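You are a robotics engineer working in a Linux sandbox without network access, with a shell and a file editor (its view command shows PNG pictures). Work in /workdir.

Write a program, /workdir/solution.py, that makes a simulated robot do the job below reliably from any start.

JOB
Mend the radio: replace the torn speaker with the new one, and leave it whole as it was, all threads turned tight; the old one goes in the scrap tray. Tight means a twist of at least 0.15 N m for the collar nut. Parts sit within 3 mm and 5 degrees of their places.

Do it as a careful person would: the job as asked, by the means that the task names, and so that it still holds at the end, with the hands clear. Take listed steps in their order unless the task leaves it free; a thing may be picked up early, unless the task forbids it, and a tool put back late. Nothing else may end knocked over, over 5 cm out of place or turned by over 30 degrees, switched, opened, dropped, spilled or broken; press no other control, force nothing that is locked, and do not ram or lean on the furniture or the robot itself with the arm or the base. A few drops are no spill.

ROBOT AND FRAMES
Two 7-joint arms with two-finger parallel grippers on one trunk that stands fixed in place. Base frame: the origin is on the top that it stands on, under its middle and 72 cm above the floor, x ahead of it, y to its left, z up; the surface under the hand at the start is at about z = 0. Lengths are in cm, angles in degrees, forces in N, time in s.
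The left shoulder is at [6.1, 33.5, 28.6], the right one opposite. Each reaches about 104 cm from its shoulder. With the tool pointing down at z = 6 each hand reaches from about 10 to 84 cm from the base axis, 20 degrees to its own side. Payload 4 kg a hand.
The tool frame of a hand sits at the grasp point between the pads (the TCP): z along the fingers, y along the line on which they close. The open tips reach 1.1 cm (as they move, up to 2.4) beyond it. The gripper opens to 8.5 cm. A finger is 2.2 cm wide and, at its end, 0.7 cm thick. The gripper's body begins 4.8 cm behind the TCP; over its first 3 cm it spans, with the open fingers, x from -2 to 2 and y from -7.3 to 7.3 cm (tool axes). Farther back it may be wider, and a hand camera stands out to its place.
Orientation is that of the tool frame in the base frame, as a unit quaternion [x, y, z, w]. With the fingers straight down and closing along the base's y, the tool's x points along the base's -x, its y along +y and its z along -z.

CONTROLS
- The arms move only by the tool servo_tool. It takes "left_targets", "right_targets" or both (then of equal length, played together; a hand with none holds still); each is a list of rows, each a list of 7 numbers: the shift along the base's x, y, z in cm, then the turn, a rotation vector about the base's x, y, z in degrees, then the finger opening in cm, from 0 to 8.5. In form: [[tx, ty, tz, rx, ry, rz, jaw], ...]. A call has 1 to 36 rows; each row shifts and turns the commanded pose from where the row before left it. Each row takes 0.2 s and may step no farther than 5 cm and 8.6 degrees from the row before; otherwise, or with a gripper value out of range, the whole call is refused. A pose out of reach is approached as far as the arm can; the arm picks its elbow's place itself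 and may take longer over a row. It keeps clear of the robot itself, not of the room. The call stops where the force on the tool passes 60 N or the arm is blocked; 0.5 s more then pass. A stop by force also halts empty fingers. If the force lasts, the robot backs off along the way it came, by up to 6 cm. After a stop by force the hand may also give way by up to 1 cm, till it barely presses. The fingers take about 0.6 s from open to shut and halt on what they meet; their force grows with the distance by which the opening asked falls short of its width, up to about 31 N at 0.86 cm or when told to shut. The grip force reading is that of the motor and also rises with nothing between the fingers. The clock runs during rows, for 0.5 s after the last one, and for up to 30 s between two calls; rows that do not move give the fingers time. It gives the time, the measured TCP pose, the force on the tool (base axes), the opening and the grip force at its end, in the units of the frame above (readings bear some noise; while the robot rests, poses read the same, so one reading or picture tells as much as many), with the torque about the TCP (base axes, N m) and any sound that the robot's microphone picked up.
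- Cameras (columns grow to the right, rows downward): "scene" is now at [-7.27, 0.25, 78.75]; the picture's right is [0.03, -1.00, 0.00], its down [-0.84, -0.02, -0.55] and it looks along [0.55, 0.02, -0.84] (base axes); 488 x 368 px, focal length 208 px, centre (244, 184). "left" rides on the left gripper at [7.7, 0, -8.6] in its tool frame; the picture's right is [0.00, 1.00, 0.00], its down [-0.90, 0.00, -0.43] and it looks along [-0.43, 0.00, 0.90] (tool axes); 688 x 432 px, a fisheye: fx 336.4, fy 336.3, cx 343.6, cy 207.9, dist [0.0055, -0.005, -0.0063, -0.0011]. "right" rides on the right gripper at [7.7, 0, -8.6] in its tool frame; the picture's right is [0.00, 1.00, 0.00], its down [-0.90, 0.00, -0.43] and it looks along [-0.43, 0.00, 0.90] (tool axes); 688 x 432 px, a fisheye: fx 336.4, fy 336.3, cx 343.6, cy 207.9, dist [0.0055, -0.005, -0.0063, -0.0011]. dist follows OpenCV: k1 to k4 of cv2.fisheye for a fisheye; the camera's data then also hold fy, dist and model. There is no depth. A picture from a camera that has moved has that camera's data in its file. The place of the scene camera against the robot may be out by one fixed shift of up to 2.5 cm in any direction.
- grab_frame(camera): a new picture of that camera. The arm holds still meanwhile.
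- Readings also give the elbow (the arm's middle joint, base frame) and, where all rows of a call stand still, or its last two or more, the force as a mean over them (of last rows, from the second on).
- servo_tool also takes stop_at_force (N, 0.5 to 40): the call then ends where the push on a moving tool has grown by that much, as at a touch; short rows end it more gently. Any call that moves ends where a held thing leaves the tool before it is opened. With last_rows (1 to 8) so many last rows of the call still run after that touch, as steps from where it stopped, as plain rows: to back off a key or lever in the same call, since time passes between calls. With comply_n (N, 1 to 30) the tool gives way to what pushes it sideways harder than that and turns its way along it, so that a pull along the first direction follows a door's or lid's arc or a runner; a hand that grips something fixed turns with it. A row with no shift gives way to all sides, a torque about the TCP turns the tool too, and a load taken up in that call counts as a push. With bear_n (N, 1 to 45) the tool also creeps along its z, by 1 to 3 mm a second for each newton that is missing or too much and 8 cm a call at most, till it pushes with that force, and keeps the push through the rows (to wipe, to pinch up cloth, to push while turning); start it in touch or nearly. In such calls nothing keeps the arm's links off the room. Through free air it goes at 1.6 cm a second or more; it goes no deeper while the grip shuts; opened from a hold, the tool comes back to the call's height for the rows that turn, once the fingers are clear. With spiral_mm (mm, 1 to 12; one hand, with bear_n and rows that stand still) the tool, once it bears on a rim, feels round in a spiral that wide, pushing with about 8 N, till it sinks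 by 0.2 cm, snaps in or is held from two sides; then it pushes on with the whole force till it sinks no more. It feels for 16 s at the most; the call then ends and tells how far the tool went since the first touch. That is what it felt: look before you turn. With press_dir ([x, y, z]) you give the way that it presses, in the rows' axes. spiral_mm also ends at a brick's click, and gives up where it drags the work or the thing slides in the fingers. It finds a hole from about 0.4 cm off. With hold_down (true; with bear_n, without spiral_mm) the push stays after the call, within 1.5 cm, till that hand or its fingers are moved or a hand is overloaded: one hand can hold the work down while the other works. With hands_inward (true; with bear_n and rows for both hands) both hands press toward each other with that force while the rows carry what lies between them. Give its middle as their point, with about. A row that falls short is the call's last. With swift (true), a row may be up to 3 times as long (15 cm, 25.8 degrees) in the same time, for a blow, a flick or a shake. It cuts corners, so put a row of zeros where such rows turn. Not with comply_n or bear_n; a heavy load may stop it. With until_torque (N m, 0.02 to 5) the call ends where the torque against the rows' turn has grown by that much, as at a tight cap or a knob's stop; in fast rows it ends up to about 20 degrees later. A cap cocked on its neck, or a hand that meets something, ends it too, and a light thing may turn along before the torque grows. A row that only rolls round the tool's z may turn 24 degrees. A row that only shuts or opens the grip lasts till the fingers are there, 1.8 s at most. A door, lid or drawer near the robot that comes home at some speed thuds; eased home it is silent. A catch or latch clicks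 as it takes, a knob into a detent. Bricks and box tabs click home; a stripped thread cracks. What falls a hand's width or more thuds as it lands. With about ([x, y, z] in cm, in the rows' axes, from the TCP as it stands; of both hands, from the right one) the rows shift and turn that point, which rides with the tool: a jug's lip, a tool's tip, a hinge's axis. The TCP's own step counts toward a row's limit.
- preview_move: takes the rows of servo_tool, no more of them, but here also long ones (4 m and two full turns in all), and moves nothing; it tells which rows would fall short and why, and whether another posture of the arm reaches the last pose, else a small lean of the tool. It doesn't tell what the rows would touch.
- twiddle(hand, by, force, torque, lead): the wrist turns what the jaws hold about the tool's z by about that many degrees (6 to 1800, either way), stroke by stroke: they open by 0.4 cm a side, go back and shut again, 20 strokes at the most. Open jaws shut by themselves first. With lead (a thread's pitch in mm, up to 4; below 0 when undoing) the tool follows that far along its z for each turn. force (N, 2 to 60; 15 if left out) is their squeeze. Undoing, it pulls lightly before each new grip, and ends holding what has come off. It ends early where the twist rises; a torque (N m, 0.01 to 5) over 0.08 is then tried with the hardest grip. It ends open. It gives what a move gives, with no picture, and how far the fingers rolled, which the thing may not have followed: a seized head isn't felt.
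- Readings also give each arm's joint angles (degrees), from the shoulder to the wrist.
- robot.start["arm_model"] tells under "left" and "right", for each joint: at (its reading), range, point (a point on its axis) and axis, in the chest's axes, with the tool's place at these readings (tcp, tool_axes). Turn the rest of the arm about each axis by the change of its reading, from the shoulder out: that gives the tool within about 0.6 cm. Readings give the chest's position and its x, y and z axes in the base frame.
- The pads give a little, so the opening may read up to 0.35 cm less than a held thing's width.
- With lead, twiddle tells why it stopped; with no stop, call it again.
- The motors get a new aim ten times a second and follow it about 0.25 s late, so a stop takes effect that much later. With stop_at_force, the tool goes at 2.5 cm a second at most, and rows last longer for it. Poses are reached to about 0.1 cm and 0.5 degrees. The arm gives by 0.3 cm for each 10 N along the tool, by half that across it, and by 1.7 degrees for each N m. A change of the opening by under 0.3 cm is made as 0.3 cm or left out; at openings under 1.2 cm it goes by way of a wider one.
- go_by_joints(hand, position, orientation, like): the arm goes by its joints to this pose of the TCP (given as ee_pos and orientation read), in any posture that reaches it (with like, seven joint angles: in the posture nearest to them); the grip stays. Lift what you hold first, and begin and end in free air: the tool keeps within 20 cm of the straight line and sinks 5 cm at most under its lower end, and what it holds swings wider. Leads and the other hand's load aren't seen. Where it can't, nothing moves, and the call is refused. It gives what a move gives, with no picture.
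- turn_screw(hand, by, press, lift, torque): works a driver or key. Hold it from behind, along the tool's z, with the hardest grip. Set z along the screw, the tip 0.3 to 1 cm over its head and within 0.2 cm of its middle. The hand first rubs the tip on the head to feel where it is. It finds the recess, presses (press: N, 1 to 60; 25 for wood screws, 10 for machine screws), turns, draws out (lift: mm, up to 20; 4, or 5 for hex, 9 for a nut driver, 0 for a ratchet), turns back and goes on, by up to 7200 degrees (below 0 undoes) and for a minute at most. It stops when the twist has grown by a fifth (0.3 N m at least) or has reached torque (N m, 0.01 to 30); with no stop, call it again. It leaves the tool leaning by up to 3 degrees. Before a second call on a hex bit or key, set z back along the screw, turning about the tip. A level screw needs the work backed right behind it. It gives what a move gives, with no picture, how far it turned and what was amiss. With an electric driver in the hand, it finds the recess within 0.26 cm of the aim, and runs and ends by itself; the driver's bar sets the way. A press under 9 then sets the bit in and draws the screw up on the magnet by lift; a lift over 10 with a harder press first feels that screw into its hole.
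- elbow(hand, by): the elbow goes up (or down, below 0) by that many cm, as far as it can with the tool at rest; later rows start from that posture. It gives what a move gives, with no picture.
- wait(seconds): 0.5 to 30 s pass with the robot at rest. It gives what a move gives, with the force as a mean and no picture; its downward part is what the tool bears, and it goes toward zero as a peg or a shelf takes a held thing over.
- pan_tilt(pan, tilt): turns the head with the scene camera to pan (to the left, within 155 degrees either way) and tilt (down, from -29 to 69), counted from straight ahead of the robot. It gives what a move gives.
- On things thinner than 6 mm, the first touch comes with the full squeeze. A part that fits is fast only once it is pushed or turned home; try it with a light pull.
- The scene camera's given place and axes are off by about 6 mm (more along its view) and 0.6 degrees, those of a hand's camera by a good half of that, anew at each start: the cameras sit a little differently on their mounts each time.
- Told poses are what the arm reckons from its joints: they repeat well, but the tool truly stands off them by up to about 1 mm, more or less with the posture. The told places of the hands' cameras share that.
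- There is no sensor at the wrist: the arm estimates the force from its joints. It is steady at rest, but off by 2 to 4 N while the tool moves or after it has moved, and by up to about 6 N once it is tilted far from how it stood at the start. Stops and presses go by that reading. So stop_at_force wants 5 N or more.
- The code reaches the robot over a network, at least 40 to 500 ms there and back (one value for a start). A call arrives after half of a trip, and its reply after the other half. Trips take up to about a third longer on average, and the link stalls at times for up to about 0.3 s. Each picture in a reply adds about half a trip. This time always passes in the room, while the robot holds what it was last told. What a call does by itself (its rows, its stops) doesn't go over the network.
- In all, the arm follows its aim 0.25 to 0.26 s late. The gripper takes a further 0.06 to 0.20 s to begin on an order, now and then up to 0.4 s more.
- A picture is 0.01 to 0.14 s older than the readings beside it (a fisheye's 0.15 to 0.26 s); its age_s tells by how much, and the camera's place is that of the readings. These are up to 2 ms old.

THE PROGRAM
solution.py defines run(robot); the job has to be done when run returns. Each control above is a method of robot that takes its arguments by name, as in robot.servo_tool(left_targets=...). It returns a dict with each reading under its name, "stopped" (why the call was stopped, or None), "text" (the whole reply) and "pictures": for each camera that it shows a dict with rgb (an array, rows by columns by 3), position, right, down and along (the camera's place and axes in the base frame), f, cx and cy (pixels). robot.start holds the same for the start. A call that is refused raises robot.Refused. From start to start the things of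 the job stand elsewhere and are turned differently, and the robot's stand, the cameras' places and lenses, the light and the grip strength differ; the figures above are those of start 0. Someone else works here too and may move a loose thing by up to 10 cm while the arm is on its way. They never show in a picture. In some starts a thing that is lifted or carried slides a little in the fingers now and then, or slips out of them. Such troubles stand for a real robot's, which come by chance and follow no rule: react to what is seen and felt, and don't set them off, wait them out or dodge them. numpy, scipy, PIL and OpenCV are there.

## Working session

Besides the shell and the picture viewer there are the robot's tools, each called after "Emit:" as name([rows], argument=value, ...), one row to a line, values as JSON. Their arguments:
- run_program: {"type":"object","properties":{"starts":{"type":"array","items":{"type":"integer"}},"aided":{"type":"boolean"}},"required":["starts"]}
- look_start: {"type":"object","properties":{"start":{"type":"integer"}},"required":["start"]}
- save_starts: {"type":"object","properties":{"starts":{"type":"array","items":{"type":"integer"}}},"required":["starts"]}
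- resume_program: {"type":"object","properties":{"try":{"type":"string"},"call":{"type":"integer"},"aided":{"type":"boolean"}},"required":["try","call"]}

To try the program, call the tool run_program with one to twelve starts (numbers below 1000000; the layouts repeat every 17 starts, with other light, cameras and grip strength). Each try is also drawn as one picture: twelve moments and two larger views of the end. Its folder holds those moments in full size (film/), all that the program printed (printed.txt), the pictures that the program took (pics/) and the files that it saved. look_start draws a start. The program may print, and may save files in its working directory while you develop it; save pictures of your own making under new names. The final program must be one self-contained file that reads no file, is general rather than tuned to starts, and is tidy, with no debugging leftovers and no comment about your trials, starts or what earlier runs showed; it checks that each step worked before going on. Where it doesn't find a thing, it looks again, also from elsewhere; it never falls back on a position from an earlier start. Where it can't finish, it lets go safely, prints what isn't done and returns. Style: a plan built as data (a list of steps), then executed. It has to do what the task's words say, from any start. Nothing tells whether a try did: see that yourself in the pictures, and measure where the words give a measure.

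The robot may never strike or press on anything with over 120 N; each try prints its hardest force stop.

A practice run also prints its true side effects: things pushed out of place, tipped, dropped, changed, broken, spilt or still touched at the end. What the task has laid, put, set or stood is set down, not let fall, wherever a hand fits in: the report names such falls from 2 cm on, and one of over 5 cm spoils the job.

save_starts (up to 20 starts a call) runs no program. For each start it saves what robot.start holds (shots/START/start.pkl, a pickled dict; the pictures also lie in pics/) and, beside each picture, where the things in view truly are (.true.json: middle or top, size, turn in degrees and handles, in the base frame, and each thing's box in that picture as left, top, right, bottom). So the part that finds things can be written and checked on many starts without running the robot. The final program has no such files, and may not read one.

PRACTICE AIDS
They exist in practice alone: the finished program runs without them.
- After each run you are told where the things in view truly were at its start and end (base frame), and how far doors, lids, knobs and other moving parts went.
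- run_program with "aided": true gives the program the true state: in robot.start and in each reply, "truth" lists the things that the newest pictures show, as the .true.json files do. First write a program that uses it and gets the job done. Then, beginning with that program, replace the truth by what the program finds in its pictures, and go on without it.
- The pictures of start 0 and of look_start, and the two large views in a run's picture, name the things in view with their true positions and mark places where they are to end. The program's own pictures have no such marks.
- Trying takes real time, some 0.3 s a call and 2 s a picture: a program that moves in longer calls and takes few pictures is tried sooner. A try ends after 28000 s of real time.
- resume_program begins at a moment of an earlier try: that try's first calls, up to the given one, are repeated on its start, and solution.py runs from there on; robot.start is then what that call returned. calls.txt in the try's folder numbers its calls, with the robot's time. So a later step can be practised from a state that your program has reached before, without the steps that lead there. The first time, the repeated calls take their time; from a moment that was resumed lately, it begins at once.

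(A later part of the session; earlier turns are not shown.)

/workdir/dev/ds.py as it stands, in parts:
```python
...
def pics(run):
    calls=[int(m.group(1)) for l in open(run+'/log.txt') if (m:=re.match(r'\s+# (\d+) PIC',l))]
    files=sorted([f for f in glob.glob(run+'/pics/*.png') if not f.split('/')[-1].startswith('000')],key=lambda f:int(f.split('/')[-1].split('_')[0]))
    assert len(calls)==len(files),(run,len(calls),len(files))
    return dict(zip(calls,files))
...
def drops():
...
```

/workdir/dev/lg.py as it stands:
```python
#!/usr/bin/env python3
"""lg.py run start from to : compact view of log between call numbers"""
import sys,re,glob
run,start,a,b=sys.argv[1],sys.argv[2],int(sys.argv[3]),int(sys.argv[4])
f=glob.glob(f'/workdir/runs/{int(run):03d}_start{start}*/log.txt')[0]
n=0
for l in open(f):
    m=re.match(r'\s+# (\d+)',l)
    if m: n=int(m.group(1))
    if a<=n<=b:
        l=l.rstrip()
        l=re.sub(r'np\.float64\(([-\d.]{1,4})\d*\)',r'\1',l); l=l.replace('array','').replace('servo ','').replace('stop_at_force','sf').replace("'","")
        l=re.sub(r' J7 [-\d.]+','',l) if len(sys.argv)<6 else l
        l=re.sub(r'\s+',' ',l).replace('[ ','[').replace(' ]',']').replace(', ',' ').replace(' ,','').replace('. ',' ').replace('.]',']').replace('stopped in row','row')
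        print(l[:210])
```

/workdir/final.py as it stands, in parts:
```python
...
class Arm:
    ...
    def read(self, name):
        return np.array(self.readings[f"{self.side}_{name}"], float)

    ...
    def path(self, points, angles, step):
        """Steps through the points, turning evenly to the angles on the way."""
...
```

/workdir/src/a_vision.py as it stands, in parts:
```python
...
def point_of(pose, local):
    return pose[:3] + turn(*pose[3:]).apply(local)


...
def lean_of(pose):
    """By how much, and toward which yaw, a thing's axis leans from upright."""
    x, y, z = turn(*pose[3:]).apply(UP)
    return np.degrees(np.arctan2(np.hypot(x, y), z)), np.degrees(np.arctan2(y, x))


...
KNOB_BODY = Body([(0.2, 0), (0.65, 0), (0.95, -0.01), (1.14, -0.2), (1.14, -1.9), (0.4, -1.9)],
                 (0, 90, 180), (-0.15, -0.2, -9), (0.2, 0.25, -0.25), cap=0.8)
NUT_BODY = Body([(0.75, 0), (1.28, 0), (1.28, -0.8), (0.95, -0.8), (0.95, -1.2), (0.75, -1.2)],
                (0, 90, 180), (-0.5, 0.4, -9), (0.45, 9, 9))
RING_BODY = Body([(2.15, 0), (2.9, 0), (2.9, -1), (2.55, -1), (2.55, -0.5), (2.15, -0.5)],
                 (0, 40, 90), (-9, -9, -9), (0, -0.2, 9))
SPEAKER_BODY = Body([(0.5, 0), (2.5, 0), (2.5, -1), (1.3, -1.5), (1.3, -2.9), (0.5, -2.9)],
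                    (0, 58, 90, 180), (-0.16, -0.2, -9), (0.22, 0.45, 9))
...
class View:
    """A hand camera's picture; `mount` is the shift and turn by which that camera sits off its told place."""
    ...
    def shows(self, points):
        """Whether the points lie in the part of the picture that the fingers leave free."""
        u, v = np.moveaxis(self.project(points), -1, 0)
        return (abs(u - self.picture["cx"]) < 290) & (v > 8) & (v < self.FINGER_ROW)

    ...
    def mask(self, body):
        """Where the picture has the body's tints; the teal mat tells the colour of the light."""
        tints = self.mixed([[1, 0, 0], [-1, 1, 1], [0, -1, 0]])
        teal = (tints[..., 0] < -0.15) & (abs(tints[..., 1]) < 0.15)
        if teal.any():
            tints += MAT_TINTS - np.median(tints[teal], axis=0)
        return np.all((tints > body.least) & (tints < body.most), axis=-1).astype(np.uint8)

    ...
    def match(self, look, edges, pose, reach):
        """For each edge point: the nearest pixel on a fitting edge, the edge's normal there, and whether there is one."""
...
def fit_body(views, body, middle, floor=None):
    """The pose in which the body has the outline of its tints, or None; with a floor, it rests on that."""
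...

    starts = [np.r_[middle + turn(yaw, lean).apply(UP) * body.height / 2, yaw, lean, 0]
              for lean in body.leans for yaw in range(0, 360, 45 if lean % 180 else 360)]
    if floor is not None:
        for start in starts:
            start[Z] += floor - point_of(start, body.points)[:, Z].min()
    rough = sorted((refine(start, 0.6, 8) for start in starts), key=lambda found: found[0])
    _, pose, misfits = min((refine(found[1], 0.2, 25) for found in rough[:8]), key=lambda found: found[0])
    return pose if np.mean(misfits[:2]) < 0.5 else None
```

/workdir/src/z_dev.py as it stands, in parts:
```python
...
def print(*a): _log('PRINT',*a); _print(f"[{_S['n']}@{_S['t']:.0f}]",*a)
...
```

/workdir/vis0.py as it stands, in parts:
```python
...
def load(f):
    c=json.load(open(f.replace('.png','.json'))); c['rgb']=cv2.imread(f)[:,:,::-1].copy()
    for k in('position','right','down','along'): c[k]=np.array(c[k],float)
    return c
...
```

```bash
cd /workdir && cat dev/ds.py; cat dev/t3.py; cat mont.py; cat vis0.py | head -60
```

```text
import sys,glob,json,re; sys.path.insert(0,'/workdir'); sys.path.insert(0,'/workdir/src')
import numpy as np, cv2
from vis0 import load
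def pics(run):
    calls=[int(m.group(1)) for l in open(run+'/log.txt') if (m:=re.match(r'\s+# (\d+) PIC',l))]
    files=sorted([f for f in glob.glob(run+'/pics/*.png') if not f.split('/')[-1].startswith('000')],key=lambda f:int(f.split('/')[-1].split('_')[0]))
    assert len(calls)==len(files),(run,len(calls),len(files))
    return dict(zip(calls,files))
NAME={'knob':'radio knob','nut':'collar nut','ring':'speaker ring','front':'radio front'}
def drops():
    out=[]
    for run in sorted(glob.glob('/workdir/runs/020_start*')):
        P=pics(run); prev=[]
        for l in open(run+'/drops.txt'):
            d=json.loads(l); d['run']=run.split('start')[1]; d['files']=[P[c] for c in d['calls']]
            n=NAME.get(d['name'].split()[-1],d['name'])
            known=[np.array(p[:2]) for k,p in d['state']['parts'].items() if p is not None and k!=d['name'] and k.split()[-1]==d['name'].split()[-1]]
            known+=[np.array(e['true']['centre'][:2]) for e in prev if e['name'].split()[-1]==d['name'].split()[-1] and e['true']]
            C=[t for t in d['truth'] if t['name']==n and all(np.linalg.norm(t['centre'][:2]-k)>0.7 for k in known)]
            d['true']=C[0] if C else None; d['known']=known; out.append(d); prev.append(d)
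    return out
if __name__=='__main__':
    from a_vision import *
    D=drops(); T=[]
    for i,d in enumerate(D):
        t=d['true']; print(i,d['run'],d['name'],d['tilt'],t and (t['centre'],t['tilt']),end=' | ')
        if not t: continue
        v=View(load(d['files'][1]),np.array(d['state']['mounts'][d['side']=='right'])); c=v.project(np.array(t['centre']))
        h=max(t['size'])*0.9*336/np.linalg.norm(v.eye-t['centre']); k=140/(2*h)
        im=cv2.warpAffine(np.ascontiguousarray(v.picture['rgb'][:,:,::-1]),np.array([[-k,0,70+k*c[0]],[0,-k,70+k*c[1]]]),(140,140),flags=cv2.INTER_CUBIC)
        cv2.putText(im,f"{i} t{t['tilt']}",(2,12),0,0.45,(0,255,255),1); T.append(im)
    while len(T)%10: T.append(T[0]*0)
    cv2.imwrite('m1.png',np.vstack([np.hstack(T[i:i+10]) for i in range(0,len(T),10)]))
import sys,time; sys.path.insert(0,'/workdir/dev')
from ds import *
from a_vision import *
np.set_printoptions(precision=2,suppress=True,linewidth=200)
D=drops(); B={'knob':KNOB_BODY,'nut':NUT_BODY_,'ring':RING_BODY,'speaker':SPEAKER_BODY}
T=[]; import os; FLAT=int(os.environ.get('FLAT',0))
for i,d in enumerate(D):
    if len(sys.argv)>1 and str(i) not in sys.argv[1:]: continue
    t=d['true']; kind=d['name'].split()[-1]
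    if not t or kind not in B: continue
    b=B[kind]; radio=np.array(d['state']['radio']); closed=d['state']['closed']
    def relief(P):
        L=turn(radio[3]).inv().apply(P-radio[:3]); inside=(abs(L[:,0])<5.3)&(abs(L[:,1])<9)
        return radio[2]+np.where(inside,0 if closed else np.where(L[:,1]<0,-3.2,-4.7),-5)
    V=[View(load(f),np.array(d['state']['mounts'][d['side']=='right'])) for f in d['files']]
    c=np.array(t['centre']); V=[v for v in V if v.shows(c)]
    if len(V)<2: print(i,'not seen'); continue
    t0=time.time(); fl=relief(c[None])[0] if FLAT else None
    if FLAT and (i in (2,3,18,19,24,31,38)): continue
    R=fit_body(V,b,c+np.random.default_rng(i).normal(0,0.3,3),fl)
    ax=lambda p: turn(*p[3:]).apply(UP); tilt=lambda p: np.degrees(np.arccos(np.clip(ax(p)[2],-1,1)))
    e,p,pv=R[0]; rival=[(round(float(x),2),round(tilt(q))) for x,q,_ in R if ax(q)@ax(p)<0.7][:1]
    print(i,kind,len(V),'true',t['tilt'],'fit %.0f'%tilt(p),'d',point_of(p,[0,0,-b.height/2])-c,'cost %.2f'%e,pv,rival,'%.1fs'%(time.time()-t0))
    for v in (V+V)[:4]:
        cc=v.project(c); h=max(t['size'])*0.9*336/np.linalg.norm(v.eye-c); k=110/(2*h)
        im=cv2.warpAffine(np.ascontiguousarray(v.picture['rgb'][:,:,::-1]),np.array([[-k,0,55+k*cc[0]],[0,-k,55+k*cc[1]]]),(110,110),flags=cv2.INTER_CUBIC)
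        P=point_of(p,b.points); N=turn(*p[3:]).apply(b.normals); s=((v.eye-P)*N).sum(1)>0
        for u,tt in zip(v.project(P[s]),b.tinted[s]): cv2.circle(im,tuple(np.round(55-k*(u-cc)).astype(int).tolist()),0,(0,0,255) if tt else (0,255,0),-1)
        cv2.putText(im,f"{i}",(2,12),0,0.45,(0,255,255),1); T.append(im)
while len(T)%12: T.append(T[0]*0)
cv2.imwrite('m1.png',np.vstack([np.hstack(T[i:i+12]) for i in range(0,len(T),12)]))
import sys,cv2,numpy as np
# mont.py out cols scale rot files...
out,cols,sc,rot=sys.argv[1],int(sys.argv[2]),float(sys.argv[3]),int(sys.argv[4])
ims=[]
for f in sys.argv[5:]:
    im=cv2.imread(f)
    if rot: im=im[::-1,::-1].copy()
    im=cv2.resize(im,(int(688*sc),int(432*sc)),interpolation=cv2.INTER_CUBIC if sc>1 else cv2.INTER_AREA)
    cv2.putText(im,f.split('/')[-1],(3,14),0,0.5,(0,255,0),1)
    ims.append(im)
while len(ims)%cols: ims.append(np.zeros_like(ims[0]))
cv2.imwrite(out,np.vstack([np.hstack(ims[i:i+cols]) for i in range(0,len(ims),cols)]))
import json,cv2,numpy as np
def load(f):
    c=json.load(open(f.replace('.png','.json'))); c['rgb']=cv2.imread(f)[:,:,::-1].copy()
    for k in('position','right','down','along'): c[k]=np.array(c[k],float)
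    return c
def proj(c,P):
    d=np.asarray(P,float)-c['position']
    x,y,z=d@c['right'],d@c['down'],d@c['along']
    if c.get('model')=='fisheye':
        r=np.hypot(x,y)+1e-12; th=np.arctan2(r,z); k=c['dist']; t2=th*th
        s=th*(1+t2*(k[0]+t2*(k[1]+t2*(k[2]+t2*k[3]))))/r
        return np.stack([c['cx']+c['f']*x*s,c['cy']+c['fy']*y*s],-1)
    return np.stack([c['cx']+c['f']*x/z,c['cy']+c['f']*y/z],-1)
def top(c,x0,x1,y0,y1,z,ppc=40,grid=True):
    xs=x1-(np.arange(int((x1-x0)*ppc))+0.0)/ppc; ys=y1-(np.arange(int((y1-y0)*ppc))+0.0)/ppc
    X,Y=np.meshgrid(xs,ys,indexing='ij'); uv=proj(c,np.stack([X,Y,np.full_like(X,z)],-1)).astype(np.float32)
    im=cv2.remap(c['rgb'],uv[...,0],uv[...,1],cv2.INTER_CUBIC)[:,:,::-1].copy()
    if grid:
        for x in range(int(np.ceil(x0)),int(x1)+1):
            r=int(round((x1-x)*ppc)); cv2.line(im,(0,r),(8,r),(0,255,0),1); cv2.putText(im,str(x),(10,r+4),0,0.35,(0,255,0),1)
            for y in range(int(np.ceil(y0)),int(y1)+1): cv2.circle(im,(int(round((y1-y)*ppc)),r),1,(0,255,0),-1)
        for y in range(int(np.ceil(y0)),int(y1)+1):
            q=int(round((y1-y)*ppc)); cv2.putText(im,str(y),(q-6,12),0,0.35,(0,255,0),1)
    return im
```

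```bash
cd /workdir && cat > dev/t4.py <<'E'
import sys; sys.path.insert(0,'/workdir/dev')
from ds import *
from a_vision import *
def state(run,call):
    L=[l.split('|') for l in open(run+'/states.txt')]
    return json.loads([l for l in L if int(l[0])<=call][-1][-1])
if __name__=='__main__':
    T=[]
    for run,c in (('runs/023_start21',87),('runs/023_start22',118),('runs/023_start20',55)):
        v=View(load(pics(run)[c]),np.array(state(run,c)['mounts'][1]))
        im=v.picture['rgb'][::-1,::-1,::-1]; m=v.mask(KNOB_BODY)[::-1,::-1]
        T.append(np.hstack([im,np.dstack([m*255]*3)]))
    cv2.imwrite('m1.png',np.vstack(T))
E
python3 dev/t4.py
```

```text
(no output)
```

View /workdir/m1.png

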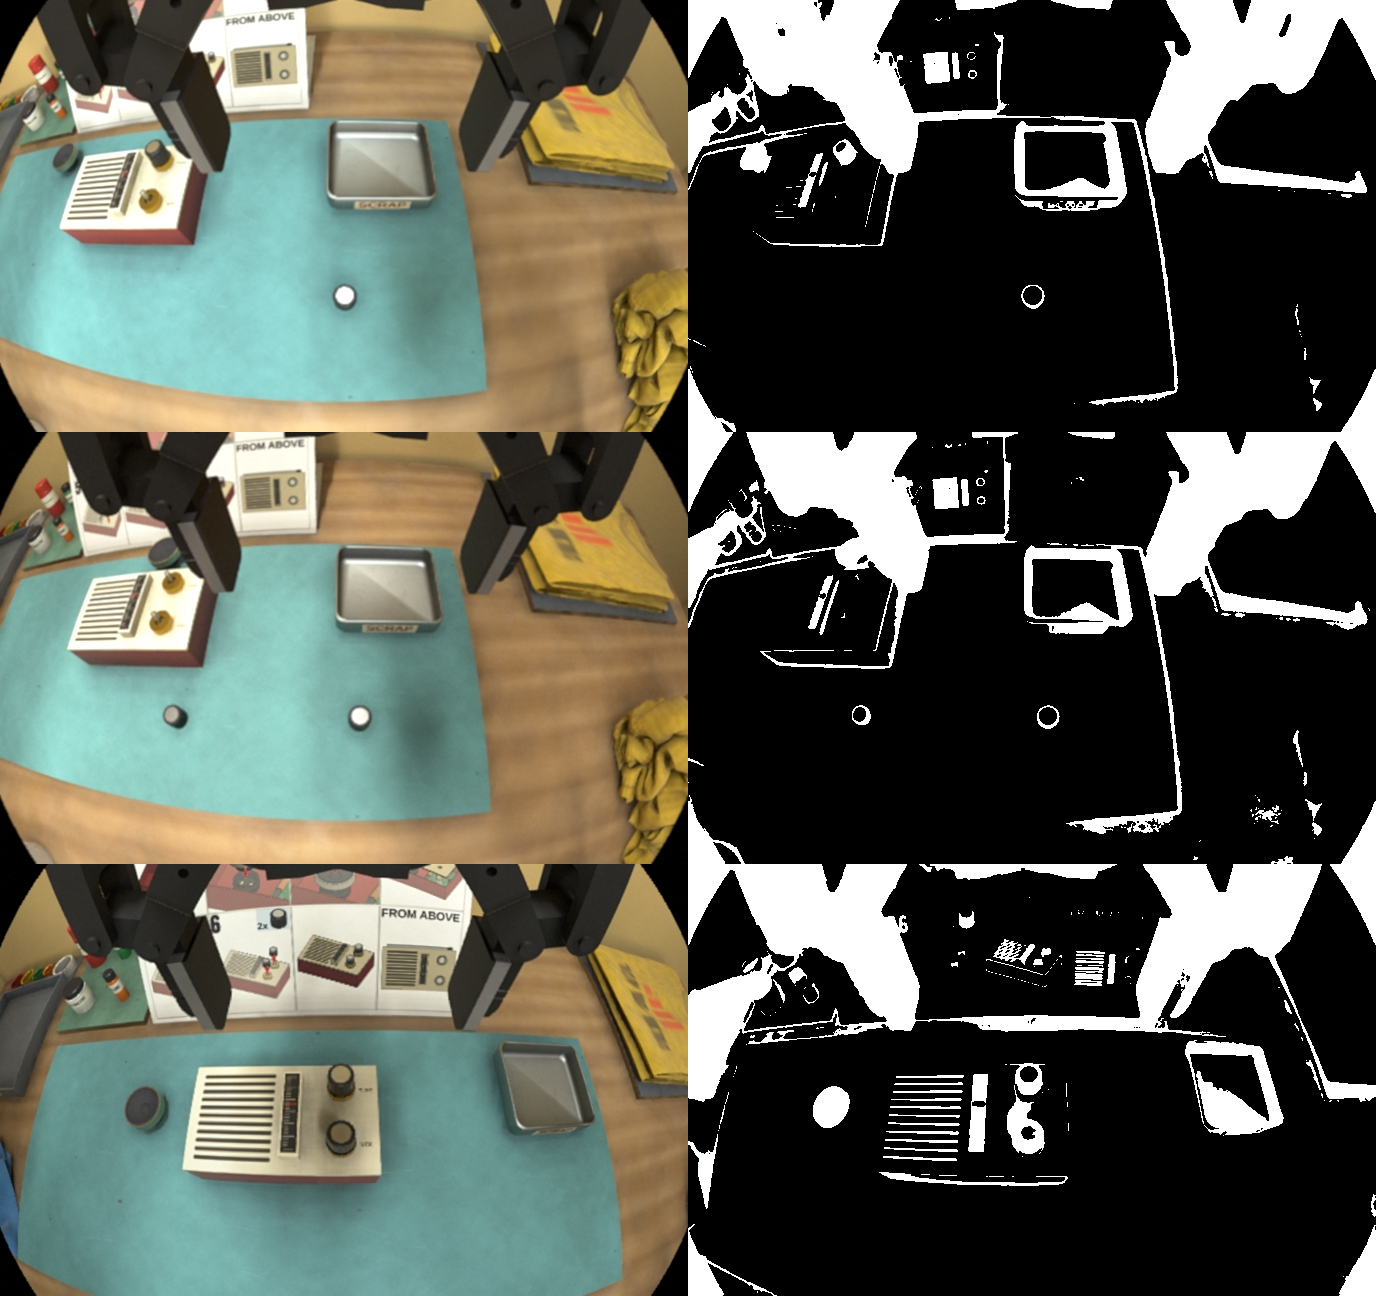

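```bash
cd /workdir && for f in runs/0{1[2-9],2[0-3]}_start*/log.txt; do grep -n -H -B3 -E "left the tool" $f | grep -E "left the tool" | sed -E 's/ +/ /g' | cut -c1-220; done; ls runs | awk -F_ '{print $1}' | uniq -c | tr '\n' ' '
```

```text
runs/017_start5/log.txt:560: # 385 663 r servo 9 [ 8.5 12.35 8.65 -0.18] -> [37.26, -0.1, 12.55] [-14.9 0. 0. ] F [0.5, -1.1, -0.2] Tz 0.01 gap 0.0 23.4 J7 72.8 STOP stopped in row 4 (right hand): the held thing left the
runs/019_start3/log.txt:324: # 227 409 r servo 7 [0. 0. 6.39 0. ] -> [42.08, 20.81, 12.57] [ 0.2 -0. 0.1] F [0.0, -0.8, 1.6] Tz 0.02 gap 2.72 2.4 J7 96.7 STOP stopped in row 6 (right hand): the held thing left the tool; 
runs/020_start13/log.txt:476: # 355 643 r servo 6 [0. 0. 8.69 0. ] -> [28.71, 21.75, 13.33] [-0.5 0.1 0.1] F [-0.9, 0.0, -1.1] Tz -0.31 gap 0.0 23.8 J7 74.9 STOP stopped in row 6 (right hand): the held thing left the too
runs/020_start13/log.txt:570: # 427 746 r servo 7 [0. 0. 9.2 0. ] -> [42.02, 1.49, 13.15] [-14.9 0.3 0.4] F [-1.5, 1.8, -1.7] Tz -0.23 gap 0.0 25.3 J7 70.3 STOP stopped in row 7 (right hand): the held thing left the tool
runs/020_start2/log.txt:311: # 238 535 r servo 12 [ -8.6 -12.34 -7.51 -90.29] -> [35.87, -0.91, 9.63] [ 3.6 -0.1 -0.3] F [-1.0, -0.8, 0.3] Tz -0.15 gap 0.0 21.8 J7 79.2 STOP stopped in row 10 (right hand): the held thing
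runs/020_start6/log.txt:100: # 58 92 r servo 7 [-2.69 -9.92 -7.96 0.22] -> [41.93, 1.45, 9.11] [-15.4 0. 0. ] F [1.7, 1.4, 1.6] Tz 0.23 gap 0.0 21.3 J7 120.7 STOP stopped in row 6 (right hand): the held thing left the to
runs/020_start8/log.txt:101: # 59 97 r servo 7 [-2.63 -9.94 -8.01 0.04] -> [42.03, 1.53, 5.49] [-15.1 0. 0. ] F [-1.5, 0.4, 0.4] Tz 0.02 gap 0.0 32.9 J7 109.6 STOP stopped in row 7 (right hand): the held thing left the t
runs/020_start8/log.txt:105: # 60 98 r servo 5 [0. 0. 8.21 0. ] -> [42.11, 1.48, 7.56] [-15.1 0. 0. ] F [-0.4, 0.1, -0.4] Tz -0.03 gap 0.0 32.1 J7 110.0 STOP stopped in row 2 (right hand): the held thing left the tool; t
runs/020_start8/log.txt:107:PRINT the right arm didn't get there (stopped in row 2 (right hand): the held thing left the tool; the commanded pose is now the measured one)
      1 002       1 003       1 004       1 005       1 006       1 007       1 008       1 009       1 010       1 011       1 012       1 013       1 014       1 015       6 016       4 017       2 018      12 019       8 020       1 021       1 022       3 023 
```

```bash
cd /workdir && python3 dev/ds.py | tr '|' '\n' | head -50
```

```text
0 1 new speaker 55 ([43.1, 37.0, 3.1], 58) 
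 1 1 ring 25 ([48.2, 1.2, 1.7], 0) 
 2 1 near knob 55 ([40.3, 13.3, 4.1], 90) 
 3 1 far nut 25 ([43.3, 18.1, 2.2], 180) 
 4 1 far knob 25 ([33.4, 1.7, 2.4], 90) 
 5 10 new speaker 55 ([42.7, 36.6, 3.1], 58) 
 6 10 ring 55 ([52.3, 4.3, 1.7], 0) 
 7 10 near knob 45 ([27.3, 10.6, 2.4], 90) 
 8 10 far nut 45 ([44.4, 13.3, 6.8], 0) 
 9 10 near nut 0 ([29.3, -0.5, 1.8], 0) 
 10 10 far knob 45 ([33.3, -3.2, 2.4], 90) 
 11 11 torn speaker 25 ([33.4, -5.6, 2.7], 180) 
 12 11 new speaker 55 ([41.1, 37.3, 3.1], 58) 
 13 11 near knob 55 ([37.6, 12.1, 7.2], 0) 
 14 11 far nut 45 ([45.2, 12.9, 6.8], 0) 
 15 11 near nut 55 ([27.7, 6.2, 1.8], 180) 
 16 11 far knob 45 ([37.8, -1.6, 2.4], 90) 
 17 13 new speaker 0 ([40.2, 38.4, 2.7], 0) 
 18 13 near knob 55 ([38.8, 18.9, 2.6], 180) 
 19 13 far nut 55 ([44.9, 13.5, 4.1], 47) 
 20 14 torn speaker 0 ([33.6, -14.7, 2.7], 0) 
 21 14 new speaker 45 ([42.7, 36.6, 3.1], 58) 
 22 14 ring 45 ([53.4, 3.0, 1.7], 0) 
 23 14 near knob 55 ([41.3, 13.4, 7.3], 90) 
 24 14 far nut 55 ([56.4, 11.8, 0.6], 0) 
 25 14 near nut 55 ([28.3, 7.7, 1.8], 180) 
 26 14 far knob 25 ([38.4, 0.8, 2.4], 90) 
 27 2 torn speaker 55 ([34.3, -11.3, 2.7], 0) 
 28 2 new speaker 45 ([42.2, 35.4, 3.1], 58) 
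 29 2 front 0 ([42.0, 16.9, 7.5], 24) 
 30 2 near knob 25 ([31.0, 14.6, 2.2], 180) 
 31 2 far nut 0 ([44.5, 11.5, 8.7], 9) 
 32 2 near nut 55 ([29.1, 6.4, 1.8], 180) 
 33 2 far knob 0 ([36.1, -4.5, 2.2], 0) 
 34 6 new speaker 45 ([42.3, 36.3, 3.1], 58) 
 35 6 ring 0 ([51.3, -0.1, 1.7], 0) 
 36 6 front 0 ([41.8, 17.5, 8.5], 11) 
 37 6 near knob 45 ([30.4, 23.0, 2.4], 90) 
 38 6 far nut 0 ([45.0, 11.6, 10.0], 11) 
 39 6 near nut 25 ([28.8, 3.9, 1.8], 180) 
 40 8 new speaker 55 ([40.4, 37.1, 3.1], 58) 
 41 8 ring 45 ([48.0, 3.1, 1.7], 0) 
 42 8 near knob 45 ([43.4, 12.4, 7.3], 90) 
 43 8 far nut 25 ([38.3, 13.4, 6.8], 180) 
 44 8 near nut 25 ([32.0, 4.4, 1.8], 180) 
 45 8 far knob 25 ([40.7, 12.7, 7.4], 90) 
 
```

```bash
cd /workdir && python3 dev/lg.py 23 21 126 420 | grep -E 'fit_body|patches|PRINT|fetch|gap [0-7]\.[0-9]* [1-4][0-9]\.' | cut -c1-150 | head -60; head -c 900 runs/020_start1/drops.txt; ls dev
```

```text
 = patches [([50.96 -19.02 2.13]) ([48.96 -19.02 2.13]) ([55.36 -5.82 2.13])]
 = fit_body [51.68 -18.71 3.34 315 87.23 4.25]
> fetch near knob
 # 144 225 r 1 [0 0 0 0] -> [51.04 -18.04 4.76] [-139.1 0.4 0.3] F [1.1 -2.8 1.2] Tz -0.15 gap 1.47 26.9
 # 145 227 r 5 [0 0 1.2 0] -> [51.04 -18.02 5.91] [-139 0.3 0.4] F [1.3 -1.8 -0.2] Tz -0.13 gap 1.47 26.1
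 # 146 228 r 2 [0 0 1.59 0] -> [51.01 -18.03 7.53] [-139.1 0.3 0.1] F [1.2 -1.2 -0.8] Tz -0.02 gap 1.47 27.0
 # 147 232 r 16 [-20.01 9.03 -1.33 -20.86] -> [31.12 -8.87 6.62] [-160.3 0.5 -0.1] F [3.7 -2.2 9.1] Tz 0.01 gap 1.47 26.6
 # 148 233 r 15 [-0.12 -0.13 -4.42 0] {sf: 7} -> [30.99 -8.93 6.66] [-160.2 0 0] F [0.8 -1.7 0.6] Tz -0.07 gap 1.47 26.6 STOP row 3 (right hand): the 
 = patches [([27  5  2.13]) ([35.8  1.8  2.13]) ([33.4  2.6  2.13])]
 = fit_body None
 = fit_body None
 = fit_body None
 = patches [([55.4  -1.6  2.13]) ([55.4  35.6  2.13]) ([55.8  29.6  2.13])]
 = fit_body [56.84 -2.24 1.32 0 82.98 1.62]
> fetch near knob
PRINT take off near knob: the fingers ran into something at the near knob
 = patches [([55.64 -2.24 2.13]) ([44.44 14.96 8.53]) ([47.64 9.76 2.13])]
 = fit_body [56.79 -2.42 1.41 0 85.29 1.07]
> fetch near knob
PRINT take off near knob: the fingers ran into something at the near knob
 = patches [([56.39 -2.82 2.13]) ([58.79 -4.82 2.13]) ([55.59 -5.62 2.13])]
 = fit_body [57.15 -2.99 0.65 315 99.26 0.79]
> fetch near knob
PRINT take off near knob: the fingers ran into something at the near knob
 = patches [([44.75 15.01 8.53]) ([55.55 -5.39 2.13]) ([58.75 -4.59 2.13])]
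 = fit_body [45.85 16.13 7.49 0 93.18 1.88]
> fetch near knob
 # 241 365 r 1 [0 0 0 0] -> [44.91 16.33 9.04] [-137.5 -0.3 -0.5] F [-0.8 0.3 2.1] Tz -0.44 gap 2.72 27.1
 # 242 367 r 5 [0 0 1.2 0] -> [44.99 16.26 10.12] [-136.7 -0 -0.3] F [-0.1 -1.5 -4.2] Tz -0.12 gap 1.84 27.0
 # 243 368 r 1 [0 0 0.95 0] -> [44.96 16.29 11.09] [-136.6 -0.3 -0.4] F [0.4 -0.2 -6.0] Tz -0.2 gap 1.79 26.6
 # 244 373 r 23 [-13.96 -25.29 -4.92 111.57] -> [31.91 -6.98 8.64] [-26 0 2.7] F [7.5 20.7 42.5] Tz -0.67 gap 2.16 26.7
 # 245 374 r 3 [-0.91 -2.02 -2.47 1.01] -> [31.86 -6.95 8.72] [-25.9 -0.4 2] F [0.2 -1.6 -0.5] Tz -0.09 gap 2.03 26.5 STOP row 2 (right hand): the for
PRINT take off near knob: the right arm didnt get there (row 2 (right hand): the force on the tool passed its limit at 77 N (the readings are from aft
 # 246 375 r 13 [-1.39 16.98 -2.55 10.76] -> [31.82 -6.81 8.66] [-26.2 -1.2 0.3] F [-0.9 -2.8 -1.1] Tz -0.14 gap 1.95 26.8 STOP row 3 (right hand): th
PRINT take off near knob: the right arm didnt get there (row 3 (right hand): the force on the tool passed its limit at 68 N (the readings are from aft
 # 247 376 r 13 [-1.35 16.84 -2.49 11.1] -> [31.76 -6.72 8.67] [-26.4 -1.5 -0.2] F [-1.1 -0.1 -3.4] Tz -0.02 gap 1.92 26.7 STOP row 3 (right hand): th
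PRINT take off near knob: the right arm didnt get there (row 3 (right hand): the force on the tool passed its limit at 70 N (the readings are from aft
 # 248 377 r 13 [-1.29 16.75 -2.5 11.23] -> [31.75 -6.65 8.73] [-26.7 -2.3 -0.8] F [-1.9 -1.9 -2.7] Tz -0.16 gap 1.84 26.3 STOP row 3 (right hand): th
PRINT letting go: the right arm didnt get there (row 3 (right hand): the force on the tool passed its limit at 68 N (the readings are from after the s
 # 249 378 r 13 [-1.28 16.68 -2.56 11.57] -> [31.72 -6.67 8.71] [-27 -2.7 -1] F [-1.2 -1.8 -1.9] Tz -0.05 gap 1.84 26.5 STOP row 3 (right hand): the f
PRINT letting go: the right arm didnt get there (row 3 (right hand): the force on the tool passed its limit at 68 N (the readings are from after the s
 # 251 381 r 4 [0 0 6.96 0] -> [31.7 -6.53 15.67] [-26.9 -2.7 -1.2] F [-0.6 -3.1 -5.9] Tz 0.06 gap 1.79 26.5
PRINT Stopped: too many mishaps in one step Not done: take off near knob; take off far knob; take off near nut; take off far nut; take off front; take
{"name": "new speaker", "side": "left", "at": [42.29649847403603, 37.91586968691489, 9.6], "tilt": 55, "calls": [319, 321, 323, 325], "state": {"radio": [42.143, 17.321, 6.2, -0.271, 0.0, 0.0], "tray": [46.602, -12.773, 4.0, 179.635, 0.0, 0.0], "closed": false, "holding": false, "mounts": [[-0.153, 0.009, 0.386, -0.219, 0.24, -0.283], [0.033, -0.111, -0.018, 0.799, -0.276, 0.106]], "jaws": [8.5, 8.5], "parts": {"front": [28.537, 23.382, 2.0, -0.314, 0.0, 0.0], "ring": [49.489, 0.921, 2.2, -15.353, 0.0, 0.0], "torn speaker": null, "new speaker": [53.42, 32.735, 4.1, 0.0, 0.0, 0.0], "near knob": [30.441, 10.488, 3.1, -15.503, 0.0, 0.0], "near nut": [30.33, 3.379, 2.4, -15.43, 0.0, 0.0], "far knob": [41.963, 1.817, 3.1, -15.524, 0.0, 0.0], "far nut": [35.829, -0.486, 2.4, -15.436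, 0.0, 0.0]}}, "truth": [{"name": "new speaker", "centre": [43.1, 37.0, 3.1], "size": [5.0, 5.0, 2.9], "yaw": -29bundle.py
draw.py
ds.py
geo.py
lg.py
parts.py
t1.py
t2.py
t3.py
t4.py
x1.py
x2.py
x3.py
x4.py
x5.py
```

```bash
cd /workdir && cat > dev/t5.py <<'E'
import sys,time,pickle; sys.path.insert(0,'/workdir/dev')
from ds import *
from t4 import state
import importlib.util
src=open('/workdir/src/a_vision.py').read().replace("return pose if np.mean(misfits[:2]) < 0.5 else None","return pose, misfits")
exec(src)
np.set_printoptions(precision=2,suppress=True,linewidth=200)
B={'knob':KNOB_BODY,'nut':NUT_BODY,'ring':RING_BODY,'speaker':SPEAKER_BODY}
def sets23(glb='runs/023_start*'):
    for run in sorted(glob.glob(glb)):
        P=pics(run); cand=[]; got=[]
        for l in open(run+'/log.txt'):
            if '= patches' in l: cand=[np.array([float(x) for x in m.replace(',',' ').split()]) for m in re.findall(r'array\(\[([^\]]*)\]',l)]; got=[]
            m=re.match(r'\s+# (\d+) PIC',l)
            if m: got.append(int(m.group(1)))
            if '= fit_body' in l:
                yield run,got[-4:],[P[c] for c in got[-4:]],cand.pop(0),state(run,got[-1]); got=[]
if __name__=='__main__':
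  if sys.argv[1]=='false':
    for run,calls,files,c,st in sets23():
        V=[View(load(f),np.array(st['mounts'][1])) for f in files]
        p,m=fit_body(V,KNOB_BODY,c)
        print(run[-2:],calls[0],c,'->',point_of(p,[0,0,-0.95]),'%.0f'%lean_of(p)[0],np.array(m),flush=True)
  else:
    for i,d in enumerate(drops()):
        t=d['true']; kind=d['name'].split()[-1]
        if not t or kind not in B: continue
        V=[View(load(f),np.array(d['state']['mounts'][d['side']=='right'])) for f in d['files']]
        c=np.array(t['centre']); V=[v for v in V if v.shows(c)]
        if len(V)<2: continue
        p,m=fit_body(V,B[kind],c+np.random.default_rng(i).normal(0,0.3,3))
        print(i,kind,c,t['tilt'],'->',point_of(p,[0,0,-B[kind].height/2])-c,'%.0f'%lean_of(p)[0],np.array(m),flush=True)
E
(python3 dev/t5.py false > /tmp/f.txt &  python3 dev/t5.py true > /tmp/t.txt; wait); cat /tmp/f.txt /tmp/t.txt
```

```text
20 57 [47.33 16.54  2.15] -> [47.08 16.29  3.  ] 89 [0.57 0.6  0.74 1.04]
20 65 [41.33 12.54  7.15] -> [40.08 12.43  7.98] 167 [0.55 0.64 1.12 1.49]
20 73 [52.13 -9.06  2.15] -> [51.92 -8.94  2.23] 94 [0.54 0.54 0.96 1.14]
20 83 [55.4  -1.6   2.15] -> [56.07 -1.13  1.56] 90 [0.32 0.36 0.38 1.03]
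20 99 [ 51.29 -18.92   2.15] -> [ 51.   -17.85   3.25] 87 [0.5  0.59 0.79 0.86]
20 107 [58.89 -4.92  2.15] -> [60.46 -5.    2.5 ] 93 [0.38 0.65 0.99 1.12]
20 124 [ 50.77 -19.03   2.15] -> [ 51.03 -18.     3.38] 87 [0.23 0.5  0.66 0.8 ]
20 147 [39.   11.    8.35] -> [39.44 11.37  8.54] 178 [0.1  0.21 0.35 0.35]
20 170 [ 20.6  -17.     2.15] -> [ 19.95 -16.25   3.01] 89 [0.28 0.64 0.75 1.07]
20 178 [ 20.6  -20.2    2.15] -> [ 21.19 -20.83  -1.17] 89 [0.38 0.75 0.89 1.  ]
20 186 [ 20.2  -15.     2.15] -> [ 20.19 -15.08   1.42] 82 [0.27 0.33 0.43 0.58]
20 203 [26.36 -1.48  2.15] -> [25.73 -2.04  3.41] 102 [0.59 0.66 0.77 1.11]
20 211 [ 17.96 -13.48   2.15] -> [ 18.67 -13.67   0.95] 92 [0.43 0.47 0.56 0.83]
20 224 [ 16.6  -11.47   2.15] -> [16.75 -9.8   1.84] 84 [0.4  0.42 0.65 0.66]
20 232 [ 20.2  -19.07   2.15] -> [ 20.48 -18.78   0.03] 78 [0.27 0.64 0.76 0.88]
20 240 [ 17.4  -13.07   2.15] -> [ 18.13 -13.37   1.43] 111 [0.39 0.52 0.77 0.78]
20 261 [ 20.03 -20.28   2.15] -> [ 21.08 -21.1   -0.69] 67 [0.24 0.72 0.76 0.87]
20 270 [ 20.03 -18.28   2.15] -> [ 20.25 -18.24   1.73] 83 [0.58 0.67 0.72 0.78]
20 282 [30.43 -9.08  2.15] -> [31.09 -8.99  2.34] 14 [0.05 0.12 0.45 0.67]
21 57 [41.77 11.79  7.13] -> [42.   11.78  8.34] 72 [0.39 1.02 1.02 1.11]
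21 65 [38.97 10.99  8.33] -> [39.45 11.33  8.54] 179 [0.06 0.2  0.4  0.43]
21 89 [ 44.6  -19.     2.13] -> [ 44.32 -19.03   2.61] 95 [0.47 0.96 1.03 1.09]
21 97 [ 42.6  -19.     2.13] -> [ 42.74 -18.     3.47] 96 [0.39 0.55 0.65 0.84]
21 105 [ 20.6  -20.2    2.13] -> [ 21.7  -21.78   0.41] 79 [0.76 0.78 0.8  0.94]
21 115 [55.4  -1.6   2.13] -> [56.07 -2.14  1.34] 87 [0.22 0.52 0.53 1.06]
21 130 [ 50.96 -19.02   2.13] -> [ 51.04 -18.     3.32] 87 [0.23 0.62 0.62 0.77]
21 154 [27.    5.    2.13] -> [27.12  4.41  3.1 ] 93 [0.36 0.77 0.86 1.21]
21 162 [35.8   1.8   2.13] -> [34.41  1.94  2.77] 87 [0.56 0.58 0.89 1.3 ]
21 170 [33.4   2.6   2.13] -> [32.26  3.43  2.99] 9 [0.81 0.88 0.94 1.12]
21 180 [55.4  -1.6   2.13] -> [55.9  -2.23  1.24] 82 [0.32 0.36 0.43 0.47]
21 195 [55.64 -2.24  2.13] -> [55.86 -2.4   1.33] 85 [0.29 0.38 0.43 0.47]
21 212 [56.39 -2.82  2.13] -> [56.61 -2.1   0.61] 92 [0.36 0.39 0.41 0.51]
21 227 [44.75 15.01  8.53] -> [44.92 16.17  7.61] 91 [0.23 0.32 0.43 0.66]
22 74 [40.13  2.92  2.12] -> [40.    3.33  2.46] 89 [0.07 0.11 0.31 0.57]
22 96 [31.   -9.4   2.12] -> [30.99 -9.26  2.45] 97 [0.08 0.08 0.43 0.46]
22 120 [ 20.29 -14.76   2.12] -> [ 20.4  -15.2    0.64] 78 [0.54 0.9  0.99 1.19]
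22 128 [ 43.49 -19.16   2.12] -> [ 42.86 -18.14   3.25] 95 [0.59 0.66 0.71 0.72]
22 136 [ 20.29 -19.16   2.12] -> [ 20.35 -20.63   0.09] 79 [0.11 0.5  0.9  0.94]
0 speaker [43.1 37.   3.1] 58 -> [ 0.06  0.09 -0.06] 59 [0.21 0.24 0.32 0.34]
1 ring [48.2  1.2  1.7] 0 -> [0.08 0.22 0.09] 3 [0.07 0.07 0.13 0.29]
2 knob [40.3 13.3  4.1] 90 -> [-0.01  0.17  0.19] 91 [0.17 0.24 0.32 0.6 ]
3 nut [43.3 18.1  2.2] 180 -> [ 0.48  0.1  -0.13] 90 [0.11 0.18 0.35 1.05]
4 knob [33.4  1.7  2.4] 90 -> [0.09 0.29 0.03] 95 [0.12 0.21 0.21 0.36]
5 speaker [42.7 36.6  3.1] 58 -> [ 0.15  0.07 -0.15] 56 [0.16 0.24 0.26 0.31]
6 ring [52.3  4.3  1.7] 0 -> [0.13 0.01 0.19] 3 [0.02 0.03 0.05 0.18]
8 nut [44.4 13.3  6.8] 0 -> [0.06 0.1  0.45] 173 [0.09 0.09 0.11 0.11]
9 nut [29.3 -0.5  1.8] 0 -> [0.43 0.03 0.27] 99 [0.1  0.19 0.97 1.02]
10 knob [33.3 -3.2  2.4] 90 -> [0.1  0.01 0.08] 91 [0.04 0.05 0.15 0.34]
11 speaker [33.4 -5.6  2.7] 180 -> [-0.    0.03  0.07] 178 [0.09 0.11 0.28 0.39]
12 speaker [41.1 37.3  3.1] 58 -> [ 0.01 -0.05 -0.11] 57 [0.09 0.11 0.11 0.25]
13 knob [37.6 12.1  7.2] 0 -> [-0.09  0.07 -0.03] 5 [0.04 0.05 0.09 0.31]
14 nut [45.2 12.9  6.8] 0 -> [-0.05  0.06  0.41] 176 [0.1  0.12 0.12 0.16]
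15 nut [27.7  6.2  1.8] 180 -> [-0.15  0.1   0.13] 175 [0.03 0.03 0.05 2.  ]
16 knob [37.8 -1.6  2.4] 90 -> [-0.05  0.13 -0.01] 90 [0.06 0.11 0.11 0.19]
17 speaker [40.2 38.4  2.7] 0 -> [0.06 0.05 0.35] 10 [0.06 0.11 0.14 0.2 ]
18 knob [38.8 18.9  2.6] 180 -> [0.18 0.1  0.71] 149 [0.15 0.2  0.34 0.35]
19 nut [44.9 13.5  4.1] 47 -> [-0.14 -0.03  0.49] 91 [0.19 0.3  0.31 0.53]
20 speaker [ 33.6 -14.7   2.7] 0 -> [0.04 0.07 0.17] 8 [0.03 0.12 0.17 0.23]
21 speaker [42.7 36.6  3.1] 58 -> [ 0.19 -0.02 -0.23] 56 [0.14 0.15 0.18 0.22]
22 ring [53.4  3.   1.7] 0 -> [0.08 0.02 0.04] 3 [0.02 0.03 0.03 0.09]
23 knob [41.3 13.4  7.3] 90 -> [0.15 0.13 0.27] 98 [0.18 0.24 0.35]
24 nut [56.4 11.8  0.6] 0 -> [ 0.22 -0.15  0.24] 153 [0.05 0.08 0.29]
25 nut [28.3  7.7  1.8] 180 -> [ 0.13 -0.02  0.04] 174 [0.03 0.03 0.05 0.06]
26 knob [38.4  0.8  2.4] 90 -> [ 0.1  -0.04  0.06] 102 [0.07 0.08 0.16 0.32]
27 speaker [ 34.3 -11.3   2.7] 0 -> [-0.3   0.02  0.27] 10 [0.11 0.13 0.14 0.16]
28 speaker [42.2 35.4  3.1] 58 -> [-0.03  0.19 -0.08] 57 [0.16 0.2  0.2  0.24]
31 nut [44.5 11.5  8.7] 9 -> [0.2  0.4  0.08] 95 [0.22 0.27 0.31 1.31]
32 nut [29.1  6.4  1.8] 180 -> [-0.18  0.03  0.02] 178 [0.03 0.04 0.07 1.98]
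33 knob [36.1 -4.5  2.2] 0 -> [-0.09  0.06  0.16] 14 [0.04 0.08 0.18 0.27]
34 speaker [42.3 36.3  3.1] 58 -> [ 0.01 -0.01 -0.14] 57 [0.1  0.19 0.2  0.22]
35 ring [51.3 -0.1  1.7] 0 -> [-0.04 -0.06  0.1 ] 3 [0.04 0.07 0.08 0.09]
37 knob [30.4 23.   2.4] 90 -> [ 0.16  0.23 -0.13] 72 [0.03 0.27 0.33]
38 nut [45.  11.6 10. ] 11 -> [-0.02  0.08  0.31] 175 [0.02 0.02 0.06]
39 nut [28.8  3.9  1.8] 180 -> [-0.06  0.02  0.19] 176 [0.03 0.05 0.05 2.  ]
40 speaker [40.4 37.1  3.1] 58 -> [ 0.19  0.11 -0.07] 56 [0.13 0.19 0.31 0.31]
41 ring [48.   3.1  1.7] 0 -> [-0.01  0.01  0.14] 2 [0.06 0.23 0.25 0.56]
42 knob [43.4 12.4  7.3] 90 -> [0.02 0.06 0.08] 93 [0.13 0.16 0.19]
43 nut [38.3 13.4  6.8] 180 -> [ 0.36 -0.05 -0.04] 91 [0.1  0.21 1.67 2.  ]
44 nut [32.   4.4  1.8] 180 -> [-0.04 -0.02 -0.24] 10 [0.05 0.08 0.22 1.2 ]
45 knob [40.7 12.7  7.4] 90 -> [-0.04  0.65  0.1 ] 81 [0.16 0.33]
```

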